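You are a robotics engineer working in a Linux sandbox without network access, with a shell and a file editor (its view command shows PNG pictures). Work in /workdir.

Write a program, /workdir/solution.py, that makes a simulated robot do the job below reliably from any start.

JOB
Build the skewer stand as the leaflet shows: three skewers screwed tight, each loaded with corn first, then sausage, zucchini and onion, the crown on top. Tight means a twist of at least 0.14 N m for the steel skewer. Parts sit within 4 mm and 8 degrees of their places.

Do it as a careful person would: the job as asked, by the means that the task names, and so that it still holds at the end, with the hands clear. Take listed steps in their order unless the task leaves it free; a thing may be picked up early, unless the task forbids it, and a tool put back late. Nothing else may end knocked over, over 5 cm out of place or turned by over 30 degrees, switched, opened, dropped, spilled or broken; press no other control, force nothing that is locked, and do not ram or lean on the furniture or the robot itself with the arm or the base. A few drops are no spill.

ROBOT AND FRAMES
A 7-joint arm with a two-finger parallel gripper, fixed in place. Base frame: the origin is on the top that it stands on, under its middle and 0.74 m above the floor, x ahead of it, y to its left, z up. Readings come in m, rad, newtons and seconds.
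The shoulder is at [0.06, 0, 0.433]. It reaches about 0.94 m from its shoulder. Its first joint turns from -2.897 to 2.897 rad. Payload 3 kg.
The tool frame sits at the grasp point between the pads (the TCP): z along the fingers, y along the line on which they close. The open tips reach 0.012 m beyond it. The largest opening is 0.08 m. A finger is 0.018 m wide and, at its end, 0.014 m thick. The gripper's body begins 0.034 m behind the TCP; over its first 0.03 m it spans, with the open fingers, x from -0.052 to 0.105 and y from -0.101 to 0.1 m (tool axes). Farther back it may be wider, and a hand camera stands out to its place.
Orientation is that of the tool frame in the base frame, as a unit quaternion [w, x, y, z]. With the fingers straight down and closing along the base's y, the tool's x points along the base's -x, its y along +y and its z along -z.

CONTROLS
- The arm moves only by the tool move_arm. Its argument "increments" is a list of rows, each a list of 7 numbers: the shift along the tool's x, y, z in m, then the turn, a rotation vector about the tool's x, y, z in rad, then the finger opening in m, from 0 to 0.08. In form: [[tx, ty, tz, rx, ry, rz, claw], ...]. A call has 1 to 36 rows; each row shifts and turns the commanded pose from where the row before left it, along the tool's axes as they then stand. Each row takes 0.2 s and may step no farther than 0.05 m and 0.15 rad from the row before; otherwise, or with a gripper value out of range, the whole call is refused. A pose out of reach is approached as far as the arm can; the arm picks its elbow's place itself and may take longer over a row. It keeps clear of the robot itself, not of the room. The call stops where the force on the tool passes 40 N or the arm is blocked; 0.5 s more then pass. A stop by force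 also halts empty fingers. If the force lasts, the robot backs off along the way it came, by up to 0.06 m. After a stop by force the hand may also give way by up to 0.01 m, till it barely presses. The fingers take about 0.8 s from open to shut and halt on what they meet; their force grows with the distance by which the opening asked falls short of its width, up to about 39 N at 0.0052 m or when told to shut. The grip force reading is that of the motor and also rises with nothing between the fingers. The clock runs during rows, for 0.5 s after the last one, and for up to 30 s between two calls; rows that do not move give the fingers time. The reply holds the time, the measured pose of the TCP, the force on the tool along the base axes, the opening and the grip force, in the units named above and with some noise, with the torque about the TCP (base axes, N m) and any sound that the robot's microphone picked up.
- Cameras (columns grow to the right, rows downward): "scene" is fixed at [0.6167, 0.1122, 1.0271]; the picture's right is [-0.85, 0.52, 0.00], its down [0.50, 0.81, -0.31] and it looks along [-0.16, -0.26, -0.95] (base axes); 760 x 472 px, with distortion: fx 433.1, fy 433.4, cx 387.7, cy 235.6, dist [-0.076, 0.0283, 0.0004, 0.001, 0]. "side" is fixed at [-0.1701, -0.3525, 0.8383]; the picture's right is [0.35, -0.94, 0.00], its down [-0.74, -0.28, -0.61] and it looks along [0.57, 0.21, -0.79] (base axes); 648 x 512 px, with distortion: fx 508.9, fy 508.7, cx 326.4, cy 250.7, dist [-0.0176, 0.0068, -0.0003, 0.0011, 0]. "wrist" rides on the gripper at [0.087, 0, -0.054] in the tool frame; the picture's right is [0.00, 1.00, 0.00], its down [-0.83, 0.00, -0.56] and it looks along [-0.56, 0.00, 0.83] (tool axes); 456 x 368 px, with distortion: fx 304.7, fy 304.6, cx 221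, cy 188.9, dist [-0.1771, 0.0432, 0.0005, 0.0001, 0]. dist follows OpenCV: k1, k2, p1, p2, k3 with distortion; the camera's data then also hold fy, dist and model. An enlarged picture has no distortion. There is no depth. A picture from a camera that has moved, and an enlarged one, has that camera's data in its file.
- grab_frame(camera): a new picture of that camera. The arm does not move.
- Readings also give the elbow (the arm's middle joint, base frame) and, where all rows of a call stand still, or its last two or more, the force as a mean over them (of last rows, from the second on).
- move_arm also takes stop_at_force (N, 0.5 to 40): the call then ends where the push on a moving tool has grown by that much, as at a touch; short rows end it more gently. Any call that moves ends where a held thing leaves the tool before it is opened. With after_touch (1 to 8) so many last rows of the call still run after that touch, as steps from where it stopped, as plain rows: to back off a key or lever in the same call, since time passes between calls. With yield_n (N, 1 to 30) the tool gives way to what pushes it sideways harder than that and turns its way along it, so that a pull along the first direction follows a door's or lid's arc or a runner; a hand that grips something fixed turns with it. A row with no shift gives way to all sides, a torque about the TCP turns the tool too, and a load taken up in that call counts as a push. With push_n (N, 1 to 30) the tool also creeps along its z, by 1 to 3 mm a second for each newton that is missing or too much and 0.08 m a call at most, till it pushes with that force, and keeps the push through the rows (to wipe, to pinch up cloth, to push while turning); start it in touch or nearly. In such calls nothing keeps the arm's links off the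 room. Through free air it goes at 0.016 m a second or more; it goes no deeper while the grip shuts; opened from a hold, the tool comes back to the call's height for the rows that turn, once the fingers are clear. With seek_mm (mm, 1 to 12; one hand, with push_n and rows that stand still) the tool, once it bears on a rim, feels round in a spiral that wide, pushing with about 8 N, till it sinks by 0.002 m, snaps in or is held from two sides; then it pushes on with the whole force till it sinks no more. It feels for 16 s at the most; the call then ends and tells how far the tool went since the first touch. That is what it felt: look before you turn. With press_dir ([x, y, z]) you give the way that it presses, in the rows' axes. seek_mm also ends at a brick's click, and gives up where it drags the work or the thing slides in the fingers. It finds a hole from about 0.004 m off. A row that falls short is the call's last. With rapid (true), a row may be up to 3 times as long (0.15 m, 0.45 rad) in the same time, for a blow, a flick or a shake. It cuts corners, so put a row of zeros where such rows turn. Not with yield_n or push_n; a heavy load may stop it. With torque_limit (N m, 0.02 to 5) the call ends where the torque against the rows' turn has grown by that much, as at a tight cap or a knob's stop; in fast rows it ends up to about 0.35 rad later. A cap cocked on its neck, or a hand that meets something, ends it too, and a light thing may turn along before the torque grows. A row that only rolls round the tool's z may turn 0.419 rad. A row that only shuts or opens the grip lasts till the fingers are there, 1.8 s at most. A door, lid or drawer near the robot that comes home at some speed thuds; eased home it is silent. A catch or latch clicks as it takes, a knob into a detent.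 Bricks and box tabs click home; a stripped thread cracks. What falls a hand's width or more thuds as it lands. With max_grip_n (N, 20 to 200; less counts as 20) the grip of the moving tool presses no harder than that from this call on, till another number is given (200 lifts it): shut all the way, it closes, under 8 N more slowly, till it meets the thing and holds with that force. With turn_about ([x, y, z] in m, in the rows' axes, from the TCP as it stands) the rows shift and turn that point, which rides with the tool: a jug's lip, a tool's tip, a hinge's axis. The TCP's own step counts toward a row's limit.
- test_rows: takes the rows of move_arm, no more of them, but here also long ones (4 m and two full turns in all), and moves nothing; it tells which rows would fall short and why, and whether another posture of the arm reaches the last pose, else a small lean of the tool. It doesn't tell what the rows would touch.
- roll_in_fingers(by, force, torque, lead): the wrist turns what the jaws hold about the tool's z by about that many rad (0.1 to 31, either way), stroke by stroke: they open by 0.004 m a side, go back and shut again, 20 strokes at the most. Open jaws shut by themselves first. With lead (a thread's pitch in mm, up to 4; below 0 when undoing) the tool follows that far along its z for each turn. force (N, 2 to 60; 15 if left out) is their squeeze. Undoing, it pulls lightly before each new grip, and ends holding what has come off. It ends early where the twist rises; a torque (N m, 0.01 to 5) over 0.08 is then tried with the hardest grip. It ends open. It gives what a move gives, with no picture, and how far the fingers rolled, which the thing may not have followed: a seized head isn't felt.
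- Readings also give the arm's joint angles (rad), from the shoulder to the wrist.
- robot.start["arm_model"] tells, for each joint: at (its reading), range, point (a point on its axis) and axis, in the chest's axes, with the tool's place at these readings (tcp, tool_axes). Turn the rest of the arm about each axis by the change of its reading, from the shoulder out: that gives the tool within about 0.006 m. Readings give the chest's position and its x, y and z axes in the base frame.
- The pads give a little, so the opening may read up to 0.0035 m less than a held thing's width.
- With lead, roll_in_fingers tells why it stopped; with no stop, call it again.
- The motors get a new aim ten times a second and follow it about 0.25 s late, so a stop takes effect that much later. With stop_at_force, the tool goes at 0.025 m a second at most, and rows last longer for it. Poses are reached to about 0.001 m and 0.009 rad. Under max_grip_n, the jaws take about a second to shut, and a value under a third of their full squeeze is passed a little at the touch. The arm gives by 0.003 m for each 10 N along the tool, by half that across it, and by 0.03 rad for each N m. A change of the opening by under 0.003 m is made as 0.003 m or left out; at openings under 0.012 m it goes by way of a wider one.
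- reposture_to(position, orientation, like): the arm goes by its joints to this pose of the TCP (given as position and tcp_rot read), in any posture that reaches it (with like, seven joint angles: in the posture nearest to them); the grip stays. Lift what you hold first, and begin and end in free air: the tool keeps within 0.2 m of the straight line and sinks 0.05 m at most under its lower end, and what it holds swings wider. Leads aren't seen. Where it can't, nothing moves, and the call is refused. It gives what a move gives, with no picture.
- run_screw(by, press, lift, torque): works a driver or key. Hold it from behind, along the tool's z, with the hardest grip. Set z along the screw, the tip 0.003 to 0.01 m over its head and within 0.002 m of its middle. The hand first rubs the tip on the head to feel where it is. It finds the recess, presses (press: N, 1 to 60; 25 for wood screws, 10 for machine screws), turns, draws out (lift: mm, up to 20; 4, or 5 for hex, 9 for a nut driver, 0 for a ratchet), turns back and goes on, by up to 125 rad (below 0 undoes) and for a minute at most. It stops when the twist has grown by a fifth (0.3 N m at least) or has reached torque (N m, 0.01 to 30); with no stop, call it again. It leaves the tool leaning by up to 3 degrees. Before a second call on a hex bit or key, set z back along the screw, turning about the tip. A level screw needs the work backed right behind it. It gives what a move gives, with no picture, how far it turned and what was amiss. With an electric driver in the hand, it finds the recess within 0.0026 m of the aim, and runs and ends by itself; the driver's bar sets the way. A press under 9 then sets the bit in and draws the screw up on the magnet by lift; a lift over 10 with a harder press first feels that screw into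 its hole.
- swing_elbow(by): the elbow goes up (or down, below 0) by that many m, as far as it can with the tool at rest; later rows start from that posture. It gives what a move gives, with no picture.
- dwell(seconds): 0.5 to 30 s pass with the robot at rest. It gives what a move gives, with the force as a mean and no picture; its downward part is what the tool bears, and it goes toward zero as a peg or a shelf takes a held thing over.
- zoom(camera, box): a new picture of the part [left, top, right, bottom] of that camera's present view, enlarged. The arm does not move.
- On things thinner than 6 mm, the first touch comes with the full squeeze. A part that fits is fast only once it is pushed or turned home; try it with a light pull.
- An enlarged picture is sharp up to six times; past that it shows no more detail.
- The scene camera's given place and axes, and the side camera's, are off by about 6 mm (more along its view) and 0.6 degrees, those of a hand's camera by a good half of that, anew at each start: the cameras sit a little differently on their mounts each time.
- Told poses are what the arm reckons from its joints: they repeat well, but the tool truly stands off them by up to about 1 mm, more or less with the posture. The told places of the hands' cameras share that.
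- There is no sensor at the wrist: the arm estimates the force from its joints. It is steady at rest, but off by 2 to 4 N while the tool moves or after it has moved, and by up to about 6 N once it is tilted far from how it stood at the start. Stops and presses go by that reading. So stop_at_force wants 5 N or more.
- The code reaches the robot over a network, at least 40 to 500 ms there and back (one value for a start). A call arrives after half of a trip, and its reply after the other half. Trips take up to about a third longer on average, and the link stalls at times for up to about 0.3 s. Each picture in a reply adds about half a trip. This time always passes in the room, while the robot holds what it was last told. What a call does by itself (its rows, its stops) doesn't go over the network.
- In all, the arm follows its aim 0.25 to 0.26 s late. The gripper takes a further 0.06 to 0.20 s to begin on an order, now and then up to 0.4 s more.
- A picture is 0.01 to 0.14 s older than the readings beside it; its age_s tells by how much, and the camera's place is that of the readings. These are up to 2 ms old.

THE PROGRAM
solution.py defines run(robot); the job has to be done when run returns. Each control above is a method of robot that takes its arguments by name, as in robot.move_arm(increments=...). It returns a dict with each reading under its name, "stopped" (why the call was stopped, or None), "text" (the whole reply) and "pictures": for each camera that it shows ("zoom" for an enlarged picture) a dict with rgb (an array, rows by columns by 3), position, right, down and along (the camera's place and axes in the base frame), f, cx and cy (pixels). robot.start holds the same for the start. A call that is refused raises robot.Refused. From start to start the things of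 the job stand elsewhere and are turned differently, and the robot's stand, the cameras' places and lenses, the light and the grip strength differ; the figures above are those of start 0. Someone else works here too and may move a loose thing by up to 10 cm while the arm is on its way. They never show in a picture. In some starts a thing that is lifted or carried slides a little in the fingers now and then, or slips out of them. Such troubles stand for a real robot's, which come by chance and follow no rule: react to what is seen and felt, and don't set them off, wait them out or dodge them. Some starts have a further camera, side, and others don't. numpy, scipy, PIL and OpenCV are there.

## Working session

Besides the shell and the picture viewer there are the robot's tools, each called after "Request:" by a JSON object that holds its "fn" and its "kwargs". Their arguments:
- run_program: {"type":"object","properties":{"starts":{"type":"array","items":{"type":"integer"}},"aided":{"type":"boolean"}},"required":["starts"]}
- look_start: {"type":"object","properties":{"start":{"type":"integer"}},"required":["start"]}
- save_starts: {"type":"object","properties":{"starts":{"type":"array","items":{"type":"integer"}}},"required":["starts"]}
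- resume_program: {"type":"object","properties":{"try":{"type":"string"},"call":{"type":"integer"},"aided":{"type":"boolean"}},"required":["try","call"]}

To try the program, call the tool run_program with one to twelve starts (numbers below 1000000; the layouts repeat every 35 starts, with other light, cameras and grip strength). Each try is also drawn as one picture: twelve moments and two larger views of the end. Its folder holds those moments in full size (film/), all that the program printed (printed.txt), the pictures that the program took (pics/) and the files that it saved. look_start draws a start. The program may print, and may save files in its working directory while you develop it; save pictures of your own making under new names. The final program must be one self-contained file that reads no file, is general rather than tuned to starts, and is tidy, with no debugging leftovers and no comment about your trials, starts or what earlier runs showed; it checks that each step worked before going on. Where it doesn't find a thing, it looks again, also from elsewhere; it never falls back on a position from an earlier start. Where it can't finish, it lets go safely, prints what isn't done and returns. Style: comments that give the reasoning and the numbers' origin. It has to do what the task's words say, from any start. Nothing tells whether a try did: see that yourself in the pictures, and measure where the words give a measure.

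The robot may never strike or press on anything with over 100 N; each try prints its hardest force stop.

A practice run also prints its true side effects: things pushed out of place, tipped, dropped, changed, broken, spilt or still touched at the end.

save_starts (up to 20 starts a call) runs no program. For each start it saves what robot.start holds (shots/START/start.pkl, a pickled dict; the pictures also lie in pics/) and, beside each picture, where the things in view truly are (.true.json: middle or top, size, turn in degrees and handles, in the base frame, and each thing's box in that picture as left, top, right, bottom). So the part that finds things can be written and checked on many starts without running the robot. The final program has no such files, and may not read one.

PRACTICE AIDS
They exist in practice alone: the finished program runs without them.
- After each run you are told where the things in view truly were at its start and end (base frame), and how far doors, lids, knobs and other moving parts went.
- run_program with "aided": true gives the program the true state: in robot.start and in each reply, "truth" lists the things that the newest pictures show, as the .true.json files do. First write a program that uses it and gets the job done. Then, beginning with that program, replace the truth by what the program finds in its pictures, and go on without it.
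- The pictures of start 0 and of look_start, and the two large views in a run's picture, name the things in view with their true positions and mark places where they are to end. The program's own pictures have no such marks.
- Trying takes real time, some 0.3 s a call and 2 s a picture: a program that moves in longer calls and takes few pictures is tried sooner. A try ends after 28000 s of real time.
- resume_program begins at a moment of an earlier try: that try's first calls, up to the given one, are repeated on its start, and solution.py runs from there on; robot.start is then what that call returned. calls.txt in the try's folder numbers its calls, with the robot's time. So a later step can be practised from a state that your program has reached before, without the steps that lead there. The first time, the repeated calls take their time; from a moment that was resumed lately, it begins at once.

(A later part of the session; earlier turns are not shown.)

View /workdir/pics/scene_0.png

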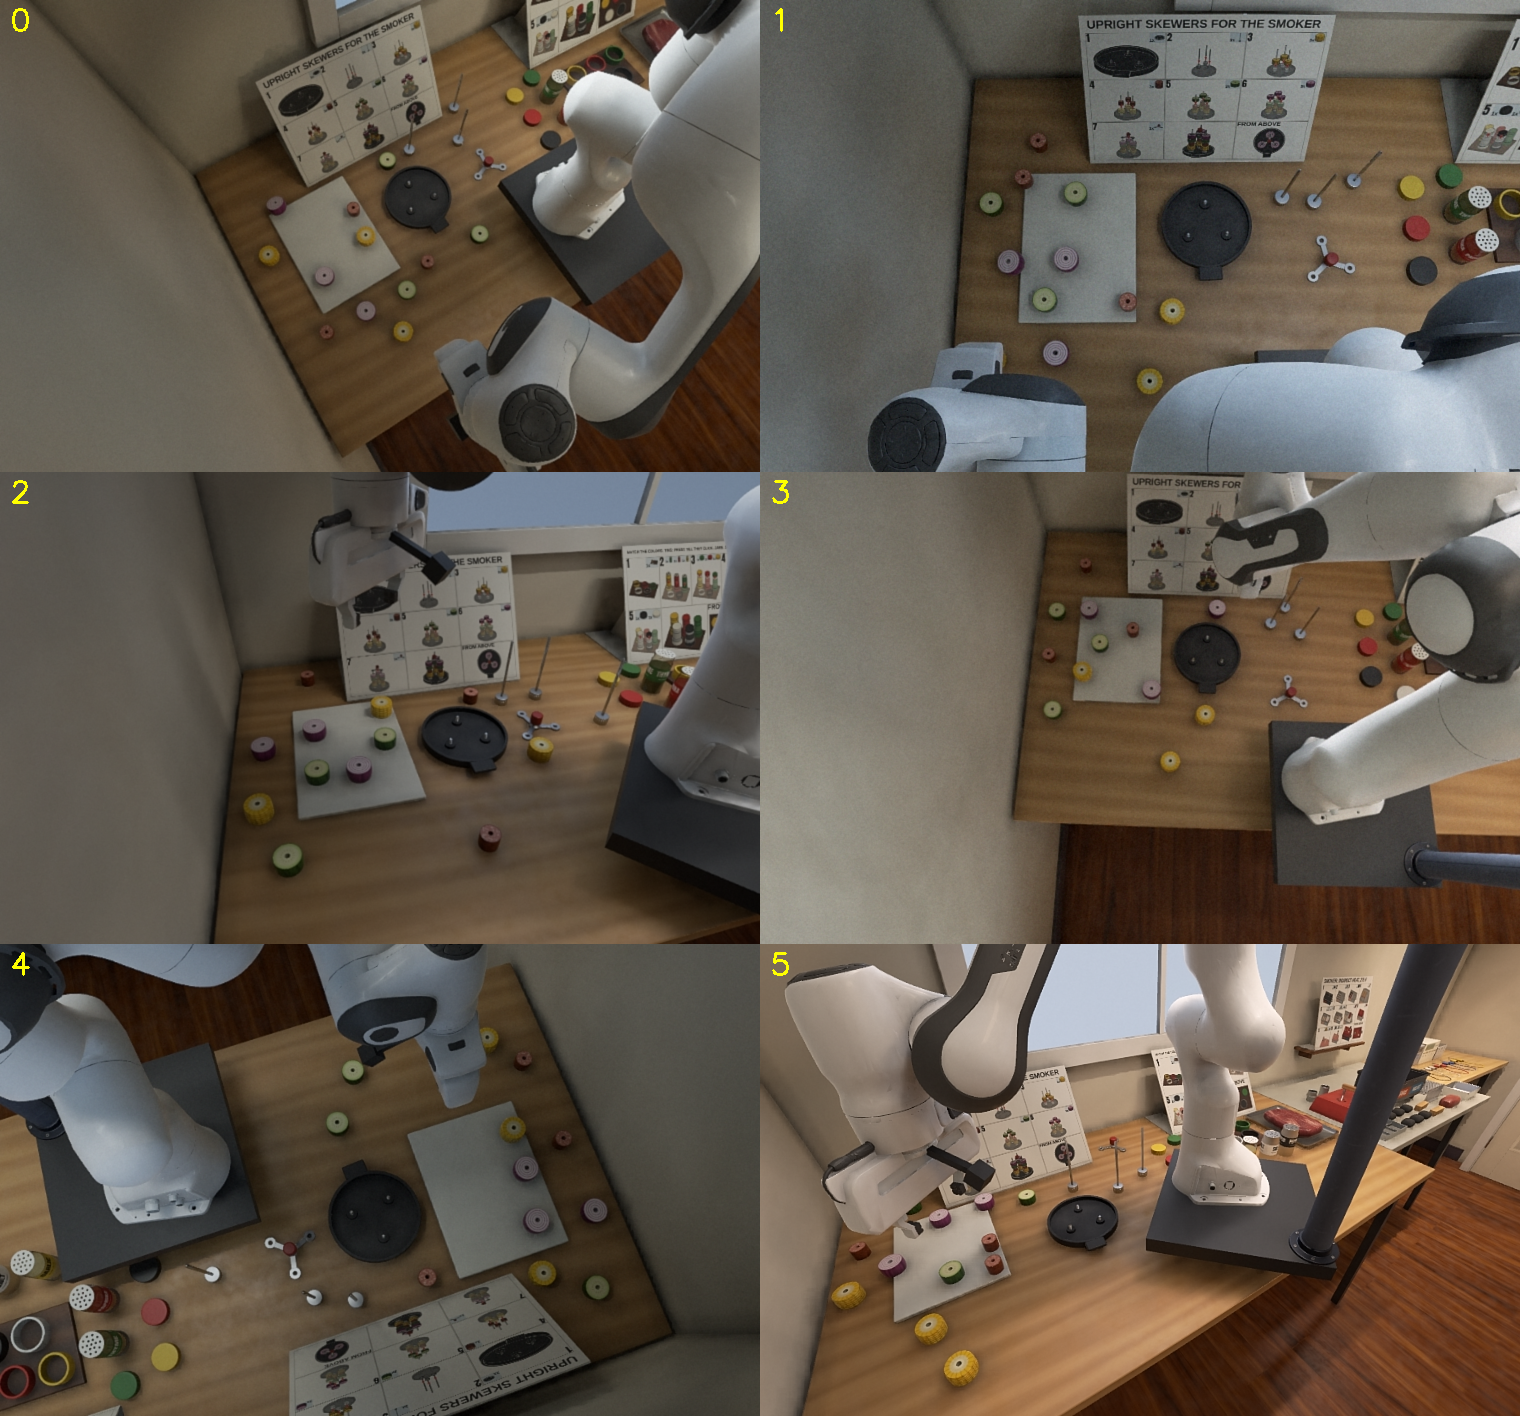

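View /workdir/pics/scene_6.png

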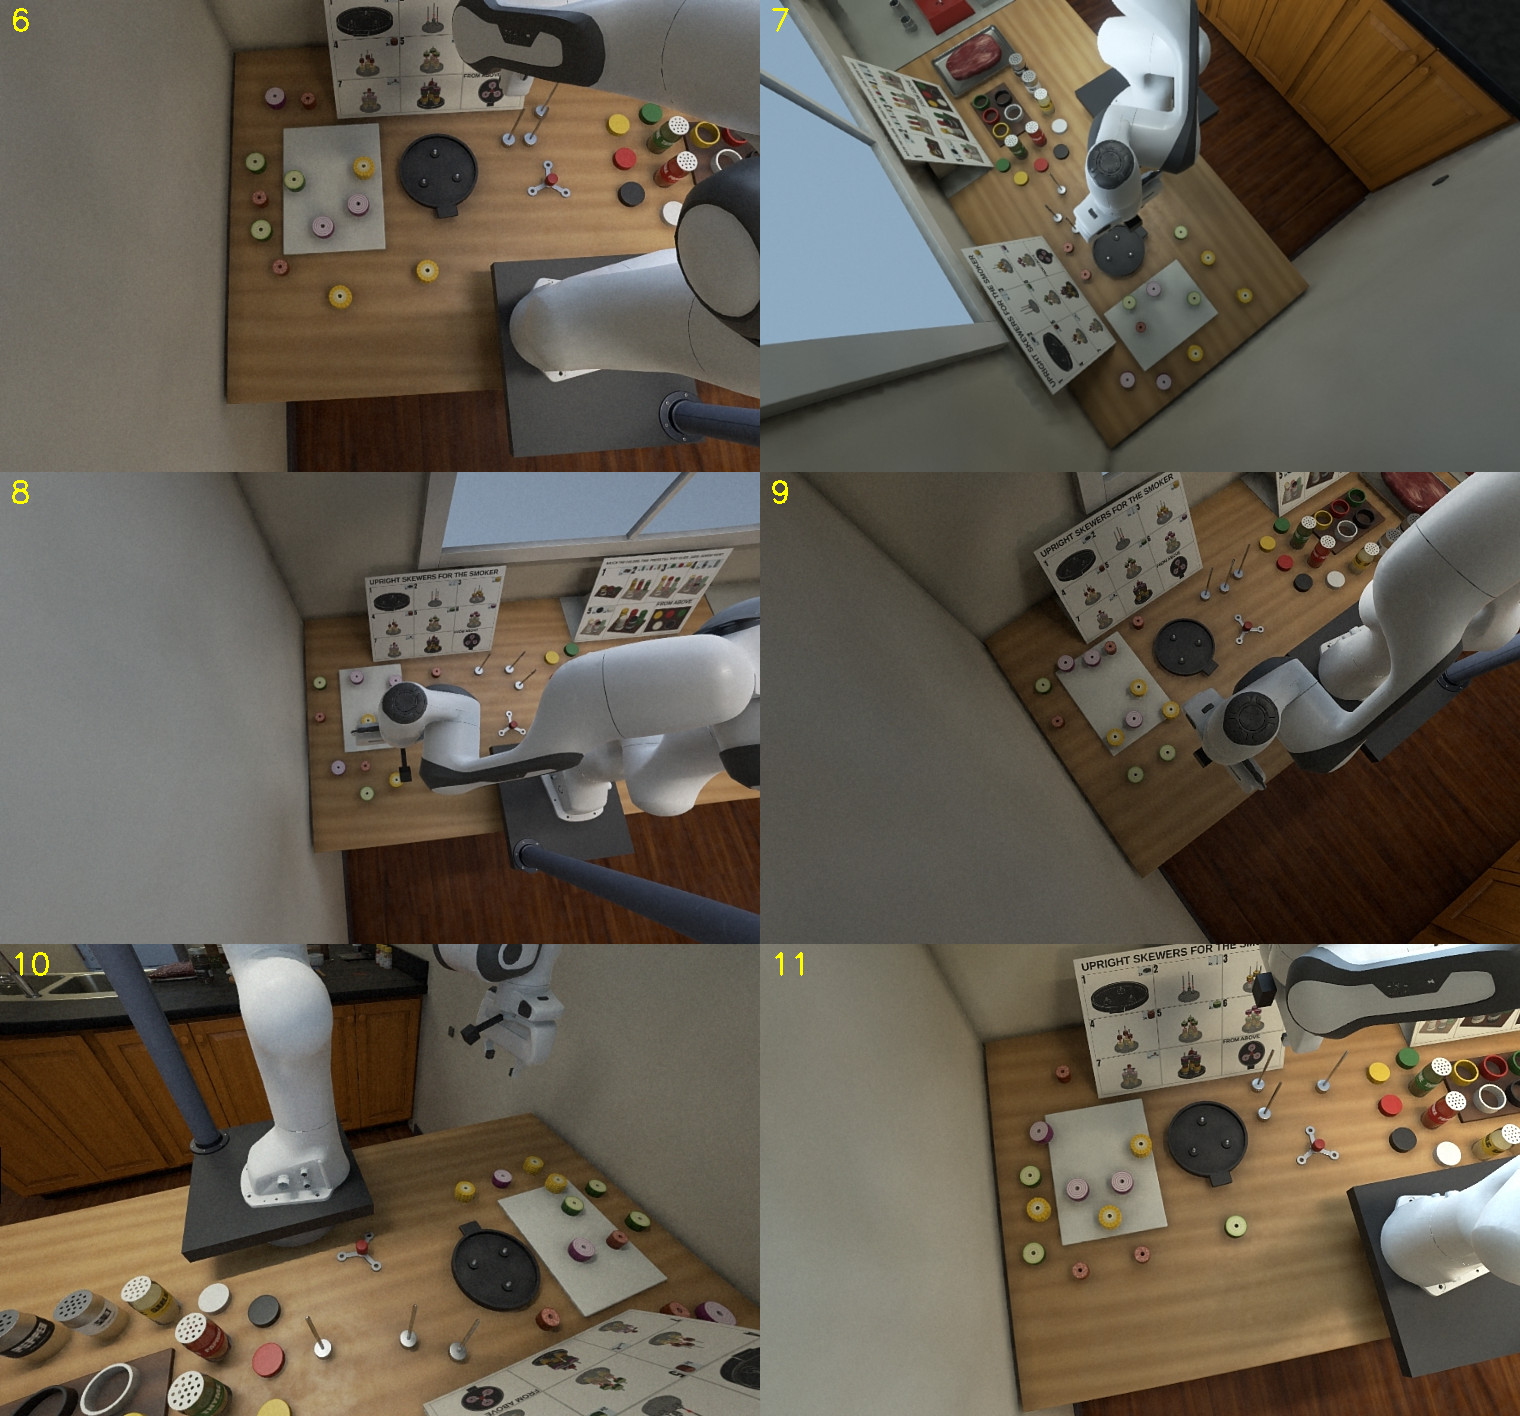

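View /workdir/pics/scene_12.png

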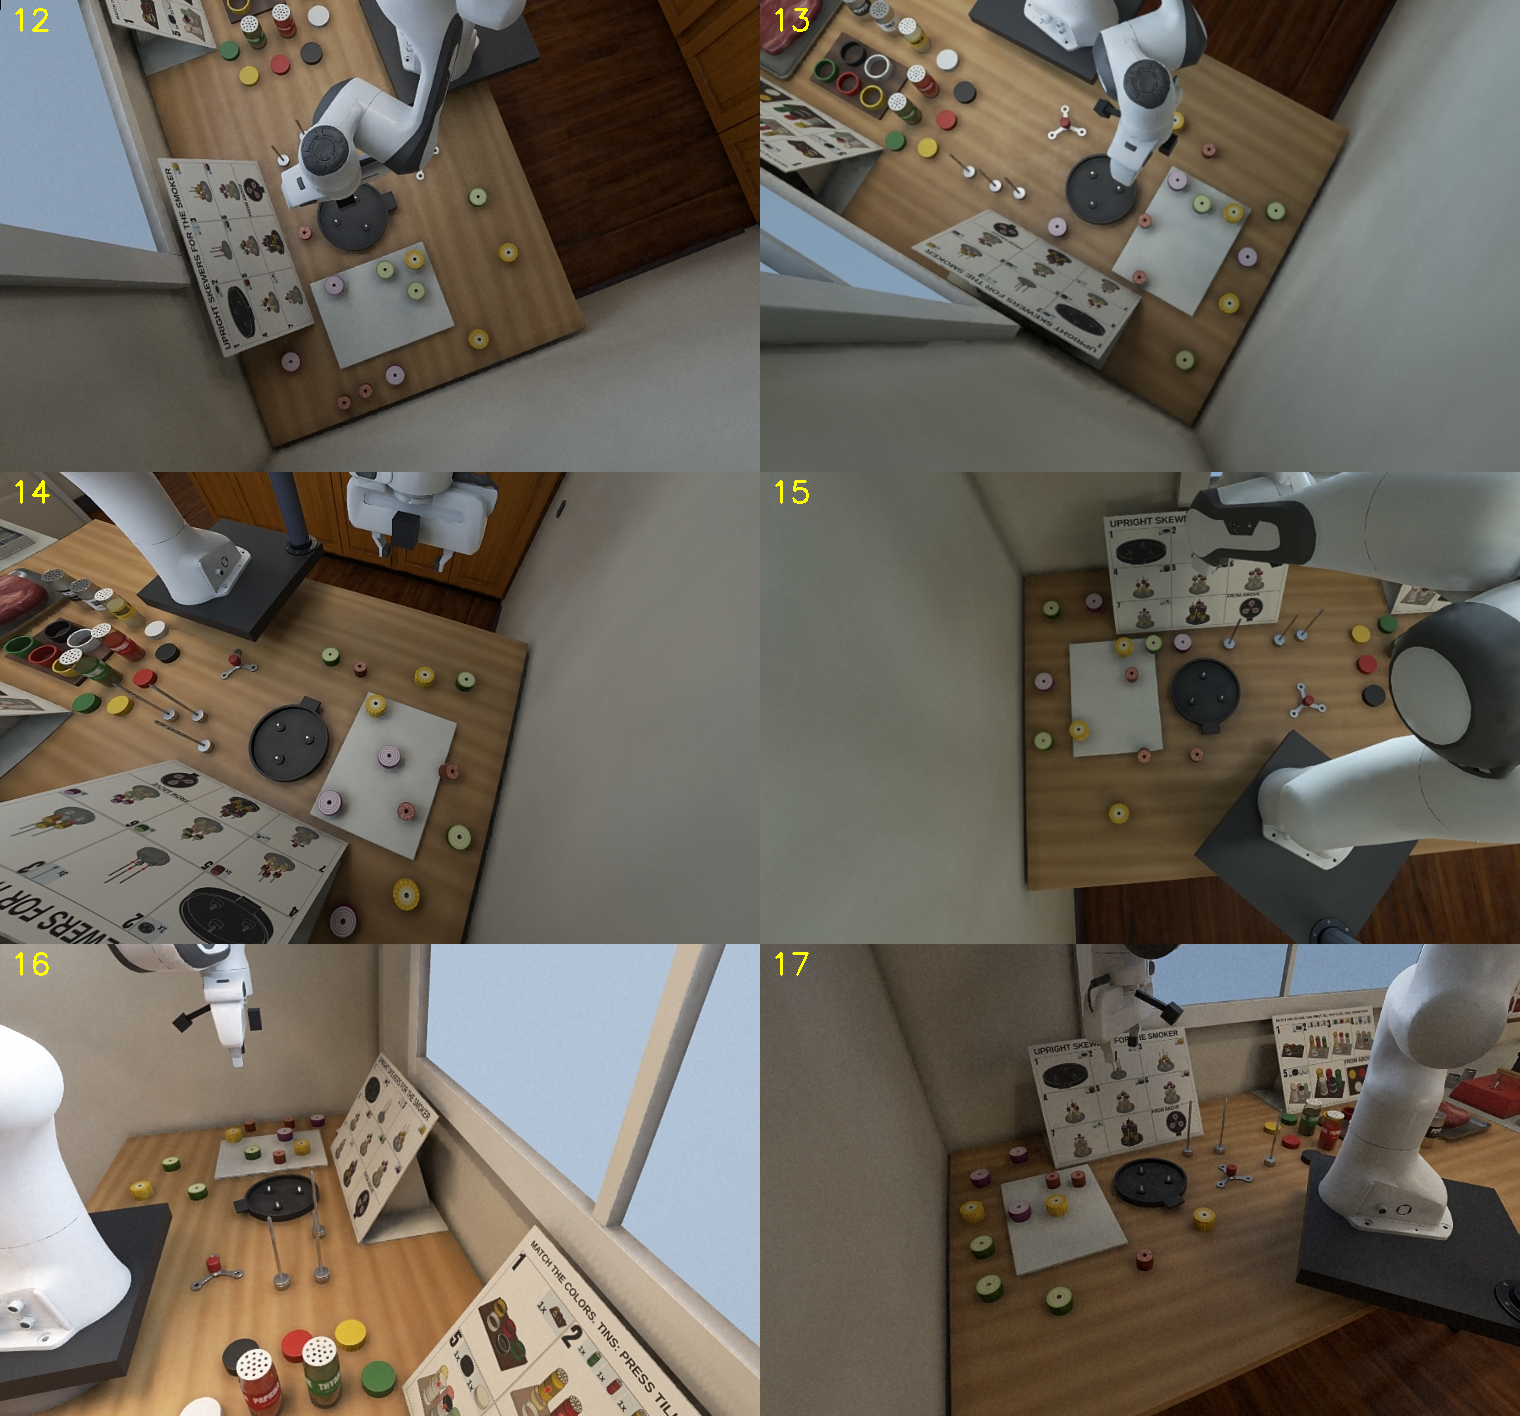

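```bash
cd /workdir; python3 -c "
import pickle, json, numpy as np, glob
for s in range(35):
    T={}
    for f in glob.glob(f'shots/{s}/pics/*.true.json'):
        for t in json.load(open(f))['things']:
            T[(t['name'],tuple(t['centre']))]=t
    from collections import Counter
    c=Counter(k[0] for k in T)
    pan=[t for k,t in T.items() if k[0]=='skewer pan']
    print(s, dict((k.split()[0][:3]+k.split()[1][:2],v) for k,v in sorted(c.items())), pan[0]['centre'][:2] if pan else None, pan[0]['yaw'] if pan else None, 'tilted:',[(t['name'][:4],t['tilt']) for t in T.values() if t['tilt']>0], 'sk',[t['centre'] for k,t in T.items() if k[0]=='steel skewer'], 'cr',[t['centre'] for k,t in T.items() if k[0]=='skewer crown'])
"
```

```text
0 {'corwh': 3, 'onisl': 3, 'sausl': 3, 'skecr': 1, 'skepa': 1, 'stesk': 2, 'zucsl': 3} [0.311, -0.214] -178.0 tilted: [('onio', 20)] sk [[0.259, -0.351, 0.078], [0.13, -0.308, 0.078]] cr [[0.102, -0.22, 0.017]]
1 {'corwh': 3, 'onisl': 3, 'sausl': 3, 'skecr': 1, 'skepa': 1, 'stesk': 2, 'zucsl': 3} [0.214, -0.361] -178.0 tilted: [('onio', 14)] sk [[0.068, -0.425, 0.078], [0.006, -0.417, 0.078]] cr [[-0.011, -0.311, 0.017]]
2 {'corwh': 3, 'onisl': 3, 'sausl': 3, 'skecr': 1, 'skepa': 1, 'stesk': 2, 'zucsl': 3} [0.42, 0.047] -135.0 tilted: [] sk [[0.409, -0.12, 0.078], [0.35, -0.183, 0.078]] cr [[0.327, -0.081, 0.017]]
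3 {'corwh': 3, 'onisl': 3, 'sausl': 3, 'skecr': 1, 'skepa': 1, 'stesk': 2, 'zucsl': 3} [0.28, -0.313] 180.0 tilted: [] sk [[0.114, -0.416, 0.078], [0.074, -0.466, 0.078]] cr [[0.075, -0.235, 0.017]]
4 {'corwh': 3, 'onisl': 3, 'sausl': 3, 'skecr': 1, 'skepa': 1, 'stesk': 2, 'zucsl': 3} [0.338, -0.161] -175.0 tilted: [] sk [[0.26, -0.306, 0.078], [0.191, -0.279, 0.078]] cr [[0.174, -0.194, 0.017]]
5 {'corwh': 3, 'onisl': 3, 'sausl': 3, 'skecr': 1, 'skepa': 1, 'stesk': 2, 'zucsl': 3} [0.322, 0.11] -141.0 tilted: [] sk [[0.406, -0.018, 0.078], [0.283, -0.043, 0.078]] cr [[0.37, -0.281, 0.017]]
6 {'corwh': 3, 'onisl': 3, 'sausl': 3, 'skecr': 1, 'skepa': 1, 'stesk': 2, 'zucsl': 3} [0.223, -0.344] -174.0 tilted: [] sk [[0.064, -0.419, 0.078], [0.016, -0.418, 0.078]] cr [[-0.015, -0.328, 0.017]]
7 {'corwh': 3, 'onisl': 3, 'sausl': 3, 'skecr': 1, 'skepa': 1, 'stesk': 2, 'zucsl': 3} [0.312, -0.311] -176.0 tilted: [] sk [[0.172, -0.394, 0.078], [0.104, -0.421, 0.078]] cr [[0.119, -0.296, 0.017]]
8 {'corwh': 3, 'onisl': 3, 'sausl': 3, 'skecr': 1, 'skepa': 1, 'stesk': 2, 'zucsl': 3} [0.289, 0.331] -92.0 tilted: [] sk [[0.422, 0.182, 0.078], [0.354, 0.053, 0.078]] cr [[0.229, 0.107, 0.017]]
9 {'corwh': 3, 'onisl': 3, 'sausl': 3, 'skecr': 1, 'skepa': 1, 'stesk': 2, 'zucsl': 3} [0.32, -0.313] -169.0 tilted: [] sk [[0.176, -0.417, 0.078], [0.115, -0.403, 0.078]] cr [[0.143, -0.276, 0.017]]
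10 {'corwh': 3, 'onisl': 3, 'sausl': 3, 'skecr': 1, 'skepa': 1, 'stesk': 2, 'zucsl': 3} [0.344, -0.277] -178.0 tilted: [] sk [[0.202, -0.4, 0.078], [0.134, -0.356, 0.078]] cr [[0.113, -0.178, 0.017]]
11 {'corwh': 3, 'onisl': 3, 'sausl': 3, 'skecr': 1, 'skepa': 1, 'stesk': 2, 'zucsl': 3} [0.377, -0.297] -176.0 tilted: [('onio', 18)] sk [[0.244, -0.341, 0.078], [0.24, -0.412, 0.078]] cr [[0.153, -0.258, 0.017]]
12 {'corwh': 3, 'onisl': 3, 'sausl': 3, 'skecr': 1, 'skepa': 1, 'stesk': 2, 'zucsl': 3} [0.33, -0.313] 180.0 tilted: [] sk [[0.199, -0.367, 0.078], [0.108, -0.366, 0.078]] cr [[0.255, -0.113, 0.017]]
13 {'corwh': 3, 'onisl': 3, 'sausl': 3, 'skecr': 1, 'skepa': 1, 'stesk': 2, 'zucsl': 3} [0.28, -0.313] 180.0 tilted: [] sk [[0.117, -0.43, 0.078], [0.057, -0.443, 0.078]] cr [[0.119, -0.239, 0.017]]
14 {'corwh': 3, 'onisl': 3, 'sausl': 3, 'skecr': 1, 'skepa': 1, 'stesk': 2, 'zucsl': 3} [0.305, 0.389] -91.0 tilted: [('saus', 25)] sk [[0.396, 0.222, 0.078], [0.344, 0.162, 0.078]] cr [[0.199, 0.156, 0.017]]
15 {'corwh': 3, 'onisl': 3, 'sausl': 3, 'skecr': 1, 'skepa': 1, 'stesk': 2, 'zucsl': 3} [0.349, -0.094] -134.0 tilted: [('saus', 24)] sk [[0.389, -0.239, 0.078], [0.298, -0.33, 0.078]] cr [[0.158, -0.248, 0.017]]
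16 {'corwh': 3, 'onisl': 3, 'sausl': 3, 'skecr': 1, 'skepa': 1, 'stesk': 2, 'zucsl': 3} [0.345, 0.317] -76.0 tilted: [] sk [[0.425, 0.173, 0.078], [0.345, 0.05, 0.078]] cr [[0.235, 0.105, 0.017]]
17 {'corwh': 3, 'onisl': 3, 'sausl': 3, 'skecr': 1, 'skepa': 1, 'stesk': 2, 'zucsl': 3} [0.473, -0.004] -126.0 tilted: [] sk [[0.44, -0.165, 0.078], [0.365, -0.208, 0.078]] cr [[0.32, -0.115, 0.017]]
18 {'corwh': 3, 'onisl': 3, 'sausl': 3, 'skecr': 1, 'skepa': 1, 'stesk': 2, 'zucsl': 3} [0.282, -0.305] 176.0 tilted: [] sk [[0.149, -0.449, 0.078], [0.076, -0.404, 0.078]] cr [[0.122, -0.293, 0.017]]
19 {'corwh': 3, 'onisl': 3, 'sausl': 3, 'skecr': 1, 'skepa': 1, 'stesk': 2, 'zucsl': 3} [0.48, 0.046] -134.0 tilted: [('corn', 15)] sk [[0.422, -0.096, 0.078], [0.351, -0.132, 0.078]] cr [[0.223, 0.031, 0.017]]
20 {'corwh': 3, 'onisl': 3, 'sausl': 3, 'skecr': 1, 'skepa': 1, 'stesk': 2, 'zucsl': 3} [0.259, -0.301] 176.0 tilted: [] sk [[0.114, -0.368, 0.078], [0.066, -0.38, 0.078]] cr [[0.065, -0.23, 0.017]]
21 {'corwh': 3, 'onisl': 3, 'sausl': 3, 'skecr': 1, 'skepa': 1, 'stesk': 2, 'zucsl': 3} [0.315, -0.322] -176.0 tilted: [('onio', 21)] sk [[0.251, -0.461, 0.078], [0.186, -0.421, 0.078]] cr [[0.11, -0.305, 0.017]]
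22 {'corwh': 3, 'onisl': 3, 'sausl': 3, 'skecr': 1, 'skepa': 1, 'stesk': 2, 'zucsl': 3} [0.439, 0.007] -130.0 tilted: [('onio', 12)] sk [[0.463, -0.164, 0.078], [0.371, -0.219, 0.078]] cr [[0.299, -0.091, 0.017]]
23 {'corwh': 3, 'onisl': 3, 'sausl': 3, 'skecr': 1, 'skepa': 1, 'stesk': 2, 'zucsl': 3} [0.27, -0.331] 176.0 tilted: [] sk [[0.118, -0.377, 0.078], [0.064, -0.368, 0.078]] cr [[0.098, -0.21, 0.017]]
24 {'corwh': 3, 'onisl': 3, 'sausl': 3, 'skecr': 1, 'skepa': 1, 'stesk': 2, 'zucsl': 3} [0.28, -0.213] 180.0 tilted: [('corn', 17), ('saus', 22)] sk [[0.17, -0.347, 0.078], [0.161, -0.249, 0.078]] cr [[0.103, -0.162, 0.017]]
25 {'corwh': 3, 'onisl': 3, 'sausl': 3, 'skecr': 1, 'skepa': 1, 'stesk': 2, 'zucsl': 3} [0.277, 0.306] -95.0 tilted: [] sk [[0.456, 0.277, 0.078], [0.423, 0.103, 0.078]] cr [[0.319, 0.126, 0.017]]
26 {'corwh': 3, 'onisl': 3, 'sausl': 3, 'skecr': 1, 'skepa': 1, 'stesk': 2, 'zucsl': 3} [0.38, -0.263] 180.0 tilted: [('zucc', 13)] sk [[0.256, -0.309, 0.078], [0.252, -0.367, 0.078]] cr [[0.21, -0.218, 0.017]]
27 {'corwh': 3, 'onisl': 3, 'sausl': 3, 'skecr': 1, 'skepa': 1, 'stesk': 2, 'zucsl': 3} [0.48, -0.031] -131.0 tilted: [('onio', 13)] sk [[0.424, -0.183, 0.078], [0.397, -0.235, 0.078]] cr [[0.29, -0.174, 0.017]]
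28 {'corwh': 3, 'onisl': 3, 'sausl': 3, 'skecr': 1, 'skepa': 1, 'stesk': 2, 'zucsl': 3} [0.229, -0.313] -177.0 tilted: [] sk [[0.094, -0.446, 0.078], [0.05, -0.394, 0.078]] cr [[0.032, -0.231, 0.017]]
29 {'corwh': 3, 'onisl': 3, 'sausl': 3, 'skecr': 1, 'skepa': 1, 'stesk': 2, 'zucsl': 3} [0.277, -0.305] -176.0 tilted: [('onio', 13)] sk [[0.116, -0.387, 0.078], [0.102, -0.45, 0.078]] cr [[0.079, -0.23, 0.017]]
30 {'corwh': 3, 'onisl': 3, 'sausl': 3, 'skecr': 1, 'skepa': 1, 'stesk': 2, 'zucsl': 3} [0.312, -0.366] -179.0 tilted: [] sk [[0.142, -0.334, 0.078], [0.117, -0.414, 0.078]] cr [[0.273, -0.105, 0.017]]
31 {'corwh': 3, 'onisl': 3, 'sausl': 3, 'skecr': 1, 'skepa': 1, 'stesk': 2, 'zucsl': 3} [0.33, -0.313] 180.0 tilted: [] sk [[0.211, -0.422, 0.078], [0.14, -0.44, 0.078]] cr [[0.135, -0.193, 0.017]]
32 {'corwh': 3, 'onisl': 3, 'sausl': 3, 'skecr': 1, 'skepa': 1, 'stesk': 2, 'zucsl': 3} [0.275, -0.31] -179.0 tilted: [('saus', 24)] sk [[0.14, -0.458, 0.078], [0.059, -0.405, 0.078]] cr [[0.053, -0.222, 0.017]]
33 {'corwh': 3, 'onisl': 3, 'sausl': 3, 'skecr': 1, 'skepa': 1, 'stesk': 2, 'zucsl': 3} [0.402, 0.098] -134.0 tilted: [('corn', 17)] sk [[0.394, -0.088, 0.078], [0.351, -0.121, 0.078]] cr [[0.268, -0.008, 0.017]]
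34 {'corwh': 3, 'onisl': 3, 'sausl': 3, 'skecr': 1, 'skepa': 1, 'stesk': 2, 'zucsl': 3} [0.339, 0.11] 38.0 tilted: [('onio', 18)] sk [[0.381, -0.089, 0.078], [0.327, -0.132, 0.078]] cr [[0.24, -0.031, 0.017]]
```

```bash
cd /workdir; mkdir -p dev; cat > dev/common.py <<'EOF'
import numpy as np, cv2, pickle
from scipy.spatial.transform import Rotation as Rot

def quat_R(q):
    return Rot.from_quat([q[1], q[2], q[3], q[0]]).as_matrix()

def down(yaw=0.0, pitch=0.0):
    R0 = np.diag([-1.0, 1.0, -1.0])
    return Rot.from_euler('z', yaw).as_matrix() @ R0 @ Rot.from_euler('y', pitch).as_matrix()

class Arm:
    def __init__(s, robot):
        s.r = robot; s.last = robot.start; s.claw = robot.start['opening']
    @property
    def p(s): return np.array(s.last['position'])
    @property
    def R(s): return quat_R(s.last['tcp_rot'])
    def rows(s, poses, step=0.045, turn=0.14):
        p, R = s.p, s.R; out = []
        for (q, Q, claw) in poses:
            q = np.array(q, float)
            rv = Rot.from_matrix(R.T @ Q).as_rotvec()
            n = int(max(1, np.ceil(np.linalg.norm(q - p) / step), np.ceil(np.linalg.norm(rv) / turn)))
            d = (q - p) / n; dR = Rot.from_rotvec(rv / n).as_matrix()
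            for i in range(n):
                out.append([*map(float, R.T @ d), *map(float, rv / n), float(claw)])
                R = R @ dR
            p, R = q, Q
        return out
    def go(s, q, Q=None, claw=None, still=0, step=0.045, turn=0.14, **kw):
        if claw is not None: s.claw = claw
        rows = s.rows([(q, s.R if Q is None else Q, s.claw)], step, turn) + [[0,0,0,0,0,0,s.claw]]*still
        while rows:
            s.last = s.r.move_arm(increments=rows[:36], **kw); rows = rows[36:]
            if s.last['stopped']: break
        return s.last
    def show(s, tag=''):
        l = s.last
        print(tag, 't', l['time'], 'p', l['position'], 'q', l['tcp_rot'], 'F', l['wrist_force'], 'T', l['wrist_torque'], 'o', l['opening'], 'g', l['grip_force'], 'stop', l['stopped'])
EOF
cat > dev/e1.py <<'EOF'
def run(robot):
    a = Arm(robot)
    print(robot.start['truth'])
    r = robot.zoom(camera='scene', box=[320, 10, 580, 170]); print(r['text']); print({k:(v if k!='rgb' else v.shape) for k,v in r['pictures']['zoom'].items()})
    r = robot.zoom(camera='scene', box=[320, 25, 450, 100])
    r = robot.zoom(camera='scene', box=[450, 25, 580, 100])
    r = robot.zoom(camera='scene', box=[320, 90, 450, 165])
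    r = robot.zoom(camera='scene', box=[450, 90, 580, 165])
    r = robot.zoom(camera='scene', box=[390, 175, 505, 285])
    r = robot.zoom(camera='scene', box=[510, 145, 630, 290])
    r = a.go([0.3, -0.3, 0.3], down(-np.pi/2)); print(r['text'], r.keys(), r['pictures'].keys())
    r = robot.grab_frame(camera='wrist'); print(r['text'], r.keys())
    r = a.go([0.214, -0.38, 0.2], down(-np.pi/2)); a.show()
    r = robot.grab_frame(camera='wrist')
    r = robot.zoom(camera='wrist', box=[100, 20, 350, 220]); print({k:(v if k!='rgb' else v.shape) for k,v in r['pictures']['zoom'].items()})
    r = a.go([0.214, -0.38, 0.1], down(-np.pi/2)); a.show()
    r = robot.grab_frame(camera='wrist')
    r = robot.zoom(camera='wrist', box=[100, 20, 350, 220])
EOF
cat dev/common.py dev/e1.py > solution.py
```

```text
(no output)
```

Request:
{"fn": "run_program", "kwargs": {"starts": [1], "aided": true}}

```text
start 1: the program ran to its end; ended at 8 s after 15 calls; force stops 0; side effects: none; picture: runs/003_start1/film.png
truly, at the start (base frame, m): skewer pan middle [0.214, -0.361, 0.013], turned -178.0 degrees; corn wheel middle [0.604, -0.125, 0.014], turned -86.0 degrees; sausage slice middle [0.362, -0.224, 0.022], turned 36.0 degrees; zucchini slice middle [0.623, -0.416, 0.011], turned 179.0 degrees; onion slice middle [0.49, -0.135, 0.012], turned -133.0 degrees; corn wheel middle [0.282, -0.208, 0.014], turned 39.0 degrees; sausage slice middle [0.561, -0.463, 0.022], turned 44.0 degrees; zucchini slice middle [0.512, -0.229, 0.02], turned 60.0 degrees; onion slice middle [0.578, -0.3, 0.017], turned -179.0 degrees; corn wheel middle [0.324, -0.085, 0.014], turned -58.0 degrees; sausage slice middle [0.537, -0.542, 0.013], turned 153.0 degrees; zucchini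 slice middle [0.461, -0.432, 0.02], turned 85.0 degrees; onion slice middle [0.475, -0.304, 0.021], turned 154.0 degrees; skewer crown middle [-0.011, -0.311, 0.017], turned -168.0 degrees; steel skewer middle [0.068, -0.425, 0.078], turned 163.0 degrees; steel skewer middle [0.006, -0.417, 0.078], turned 158.0 degrees
truly, at the end (base frame, m): skewer pan middle [0.214, -0.361, 0.013], turned -178.0 degrees; corn wheel middle [0.604, -0.125, 0.014], turned -86.0 degrees; sausage slice middle [0.362, -0.224, 0.022], turned 36.0 degrees; zucchini slice middle [0.623, -0.416, 0.011], turned 179.0 degrees; onion slice middle [0.49, -0.135, 0.012], turned -133.0 degrees; corn wheel middle [0.282, -0.208, 0.014], turned 39.0 degrees; sausage slice middle [0.561, -0.463, 0.022], turned 44.0 degrees; zucchini slice middle [0.512, -0.229, 0.02], turned 60.0 degrees; onion slice middle [0.578, -0.3, 0.017], turned -179.0 degrees; corn wheel middle [0.324, -0.085, 0.014], turned -58.0 degrees; sausage slice middle [0.537, -0.542, 0.013], turned 153.0 degrees; zucchini slice middle [0.461, -0.432, 0.02], turned 85.0 degrees; onion slice middle [0.475, -0.304, 0.021], turned 154.0 degrees; skewer crown middle [-0.011, -0.311, 0.017], turned -168.0 degrees; steel skewer middle [0.068, -0.425, 0.078], turned 163.0 degrees; steel skewer middle [0.006, -0.417, 0.078], turned 158.0 degrees
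: 0, 'foot_top_z': [0.0, 0.028]}, {'name': 'sausage slice', 'centre': [0.537, -0.542, 0.013], 'size': [0.033, 0.031, 0.026], 'yaw': 153.0, 'tilt': 0, 'foot_top_z': [0.0, 0.026]}, {'name': 'zucchini slice', 'centre': [0.461, -0.432, 0.02], 'size': [0.044, 0.042, 0.022], 'yaw': 85.0, 'tilt': 0, 'foot_top_z': [0.009, 0.031]}, {'name': 'onion slice', 'centre': [0.475, -0.304, 0.021], 'size': [0.047, 0.045, 0.024], 'yaw': 154.0, 'tilt': 0, 'foot_top_z': [0.009, 0.033]}, {'name': 'skewer crown', 'centre': [-0.011, -0.311, 0.017], 'size': [0.094, 0.084, 0.034], 'yaw': -168.0, 'tilt': 0, 'foot_top_z': [0.0, 0.034]}, {'name': 'steel skewer', 'centre': [0.068, -0.425, 0.078], 'size': [0.028, 0.028, 0.156], 'yaw': 163.0, 'tilt': 0, 'foot_top_z': [0.0, 0.156]}, {'name': 'steel skewer', 'centre': [0.006, -0.417, 0.078], 'size': [0.028, 0.028, 0.156], 'yaw': 158.0, 'tilt': 0, 'foot_top_z': [0.0, 0.156]}]
2.88 times; it has an f, cx and cy of its own
{'position': array([ 0.3348, -0.0517,  1.0773]), 'right': array([-0.9998,  0.0196,  0.    ]), 'down': array([ 0.0189,  0.9653, -0.2605]), 'along': array([-0.0051, -0.2604, -0.9655]), 'f': 1711.6, 'cx': 197.4, 'cy': 660.7, 'age_s': 0.116, 'rgb': (473, 760, 3)}
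time: 4.5
position: [0.2993, -0.2999, 0.3002]
tcp_rot: [0.002, 0.707, 0.707, 0.001]
wrist_force: [-0.3, -0.4, 0.9]
wrist_torque: [0.21, -0.13, -0.05]
opening: 0.08
grip_force: 0.0
joint angles: [-0.363, -0.318, -0.574, 2.747, -0.271, 0.679, 0.869]
elbow: [0.0131, -0.0302, 0.755]
joints allow a turn about the tool's z of: [1.396, -5.061]
chest position: [0.0001, -0.0, 0.4331]
chest axes: [[1.0, -0.0001, 0.0], [0.0001, 1.0, 0.0], [0.0, 0.0, 1.0]] dict_keys(['stopped', 'text', 'time', 'position', 'tcp_rot', 'wrist_force', 'wrist_torque', 'opening', 'grip_force', 'joint angles', 'elbow', "joints allow a turn about the tool's z of", 'chest position', 'chest axes', 'truth', 'pictures']) dict_keys([])
taken dict_keys(['stopped', 'text', 'taken', 'truth', 'pictures'])
 t 6.3 p [0.2145, -0.3797, 0.1997] q [-0.001, 0.706, 0.708, 0.0] F [-0.6, -1.0, 0.7] T [0.16, -0.08, -0.09] o 0.08 g 0.1 stop None
{'position': array([ 0.2143, -0.2932,  0.2533]), 'right': array([ 1.    ,  0.0017, -0.0021]), 'down': array([ 0.0026, -0.8279,  0.5609]), 'along': array([-0.0009, -0.5609, -0.8279]), 'f': 507.0, 'cx': 220.2, 'cy': 313.9, 'age_s': 0.113, 'rgb': (373, 456, 3)}
 t 7.9 p [0.2136, -0.38, 0.1006] q [-0.001, 0.706, 0.708, 0.0] F [-0.4, -0.9, 1.2] T [0.24, -0.08, -0.02] o 0.08 g 0.0 stop None
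```

```bash
cd /workdir; ls runs/003_start1 runs/003_start1/pics runs/003_start1/film; cat runs/003_start1/calls.txt; python3 -c "
import cv2,glob,numpy as np
f=sorted(glob.glob('runs/003_start1/pics/*zoom*.png'))
ims=[cv2.resize(cv2.imread(x),(760,472)) for x in f[1:7]]
cv2.imwrite('pics/v.png',np.vstack([np.hstack(ims[i:i+2]) for i in (0,2,4)]))
"
```

```text
runs/003_start1:
calls.txt
film
film.png
pics
printed.txt
solution.py

runs/003_start1/film:
00_0s.png
01_0s.png
02_0s.png
03_6s.png
04_6s.png
05_6s.png
06_6s.png
07_6s.png
08_6s.png
09_8s.png
10_8s.png
11_8s.png

runs/003_start1/pics:
000_scene.json
000_scene.png
000_side.json
000_side.png
000_wrist.json
000_wrist.png
001_zoom.json
001_zoom.png
002_zoom.json
002_zoom.png
003_zoom.json
003_zoom.png
004_zoom.json
004_zoom.png
005_zoom.json
005_zoom.png
006_zoom.json
006_zoom.png
007_zoom.json
007_zoom.png
009_wrist.json
009_wrist.png
012_wrist.json
012_wrist.png
013_zoom.json
013_zoom.png
015_wrist.json
015_wrist.png
016_zoom.json
016_zoom.png
1 0.1 s zoom
2 0.3 s zoom
3 0.5 s zoom
4 0.7 s zoom
5 0.9 s zoom
6 1.1 s zoom
7 1.3 s zoom
8 4.5 s move_arm
9 4.6 s grab_frame
10 6.3 s move_arm
11 6.4 s grab_frame
12 6.6 s zoom
13 7.9 s move_arm
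14 8.1 s grab_frame
15 8.2 s zoom
```

View /workdir/pics/v.png

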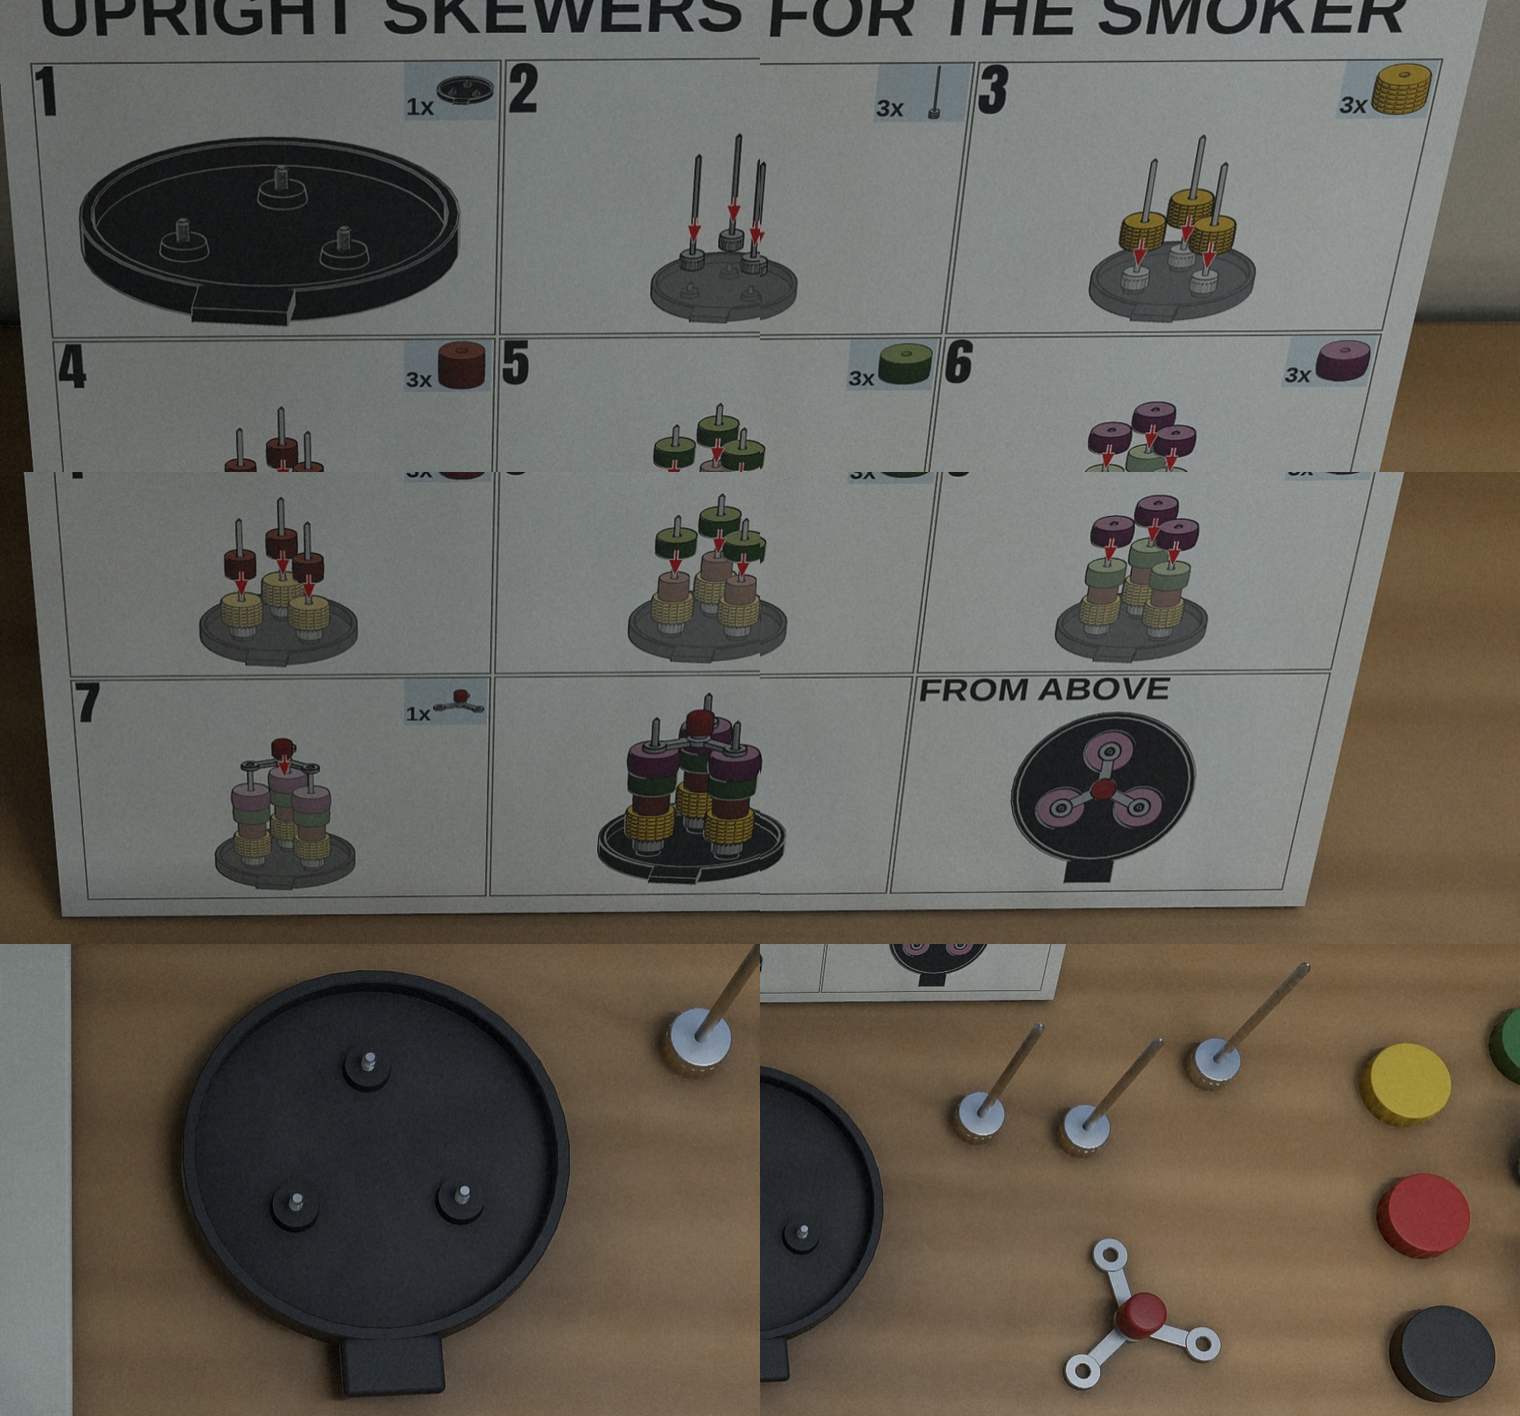

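View /workdir/runs/003_start1/film.png

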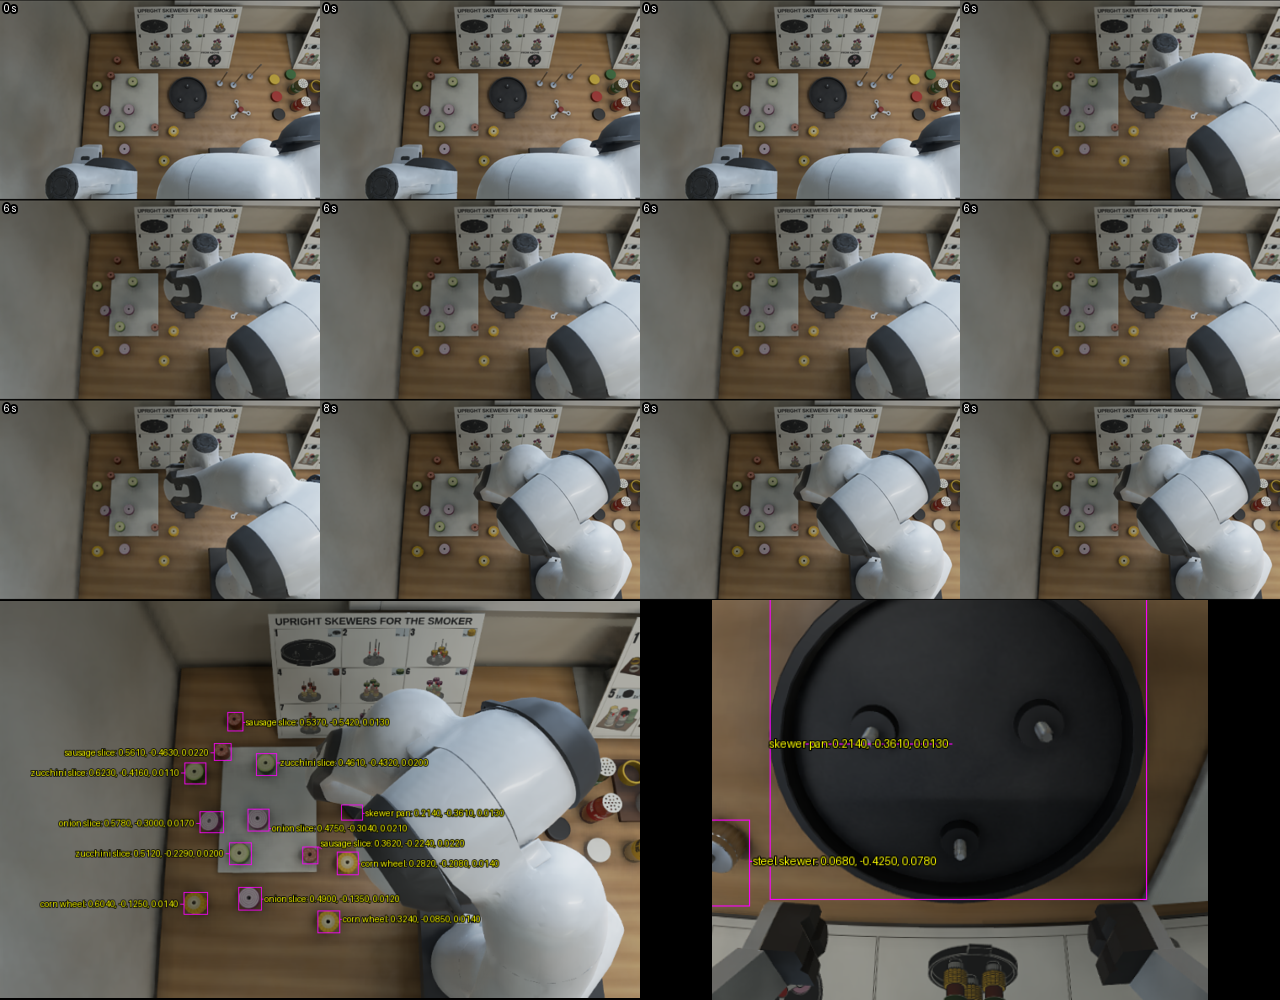

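```bash
cd /workdir; cat > dev/mont.py <<'EOF'
import sys, cv2, numpy as np, os
def mont(files, out, cols=3, w=500):
    ims=[]
    for f in files:
        im=cv2.imread(f) if isinstance(f,str) else f
        h=int(im.shape[0]*w/im.shape[1]); im=cv2.resize(im,(w,h),interpolation=cv2.INTER_AREA if w<im.shape[1] else cv2.INTER_CUBIC)
        if isinstance(f,str): cv2.putText(im,os.path.basename(f)[:-4],(4,14),0,0.5,(0,255,255),1)
        ims.append(im)
    rows=[]
    for i in range(0,len(ims),cols):
        r=ims[i:i+cols]; H=max(x.shape[0] for x in r)
        r=[np.pad(x,((0,H-x.shape[0]),(0,0),(0,0))) for x in r]
        while len(r)<cols: r.append(np.zeros_like(r[0]))
        rows.append(np.hstack(r))
    cv2.imwrite(out,np.vstack(rows))
if __name__=='__main__':
    mont(sys.argv[3:], '/workdir/pics/v.png', int(sys.argv[1]), int(sys.argv[2]))
EOF
python3 dev/mont.py 3 500 runs/003_start1/pics/01*.png runs/003_start1/pics/009*.png; cat runs/003_start1/pics/01[35]*.json
```

```text
{"position": [0.2143, -0.2932, 0.2533], "right": [1.0, 0.0017, -0.0021], "down": [0.0026, -0.8279, 0.5609], "along": [-0.0009, -0.5609, -0.8279], "f": 507.0, "cx": 220.2, "cy": 313.9, "age_s": 0.113}{"position": [0.2136, -0.2937, 0.1545], "right": [1.0, 0.0013, -0.0017], "down": [0.002, -0.828, 0.5607], "along": [-0.0008, -0.5607, -0.828], "f": 304.7, "cx": 221.0, "cy": 188.9, "fy": 304.6, "dist": [-0.1771, 0.0432, 0.0005, 0.0001, 0], "model": "radial", "age_s": 0.116}
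```

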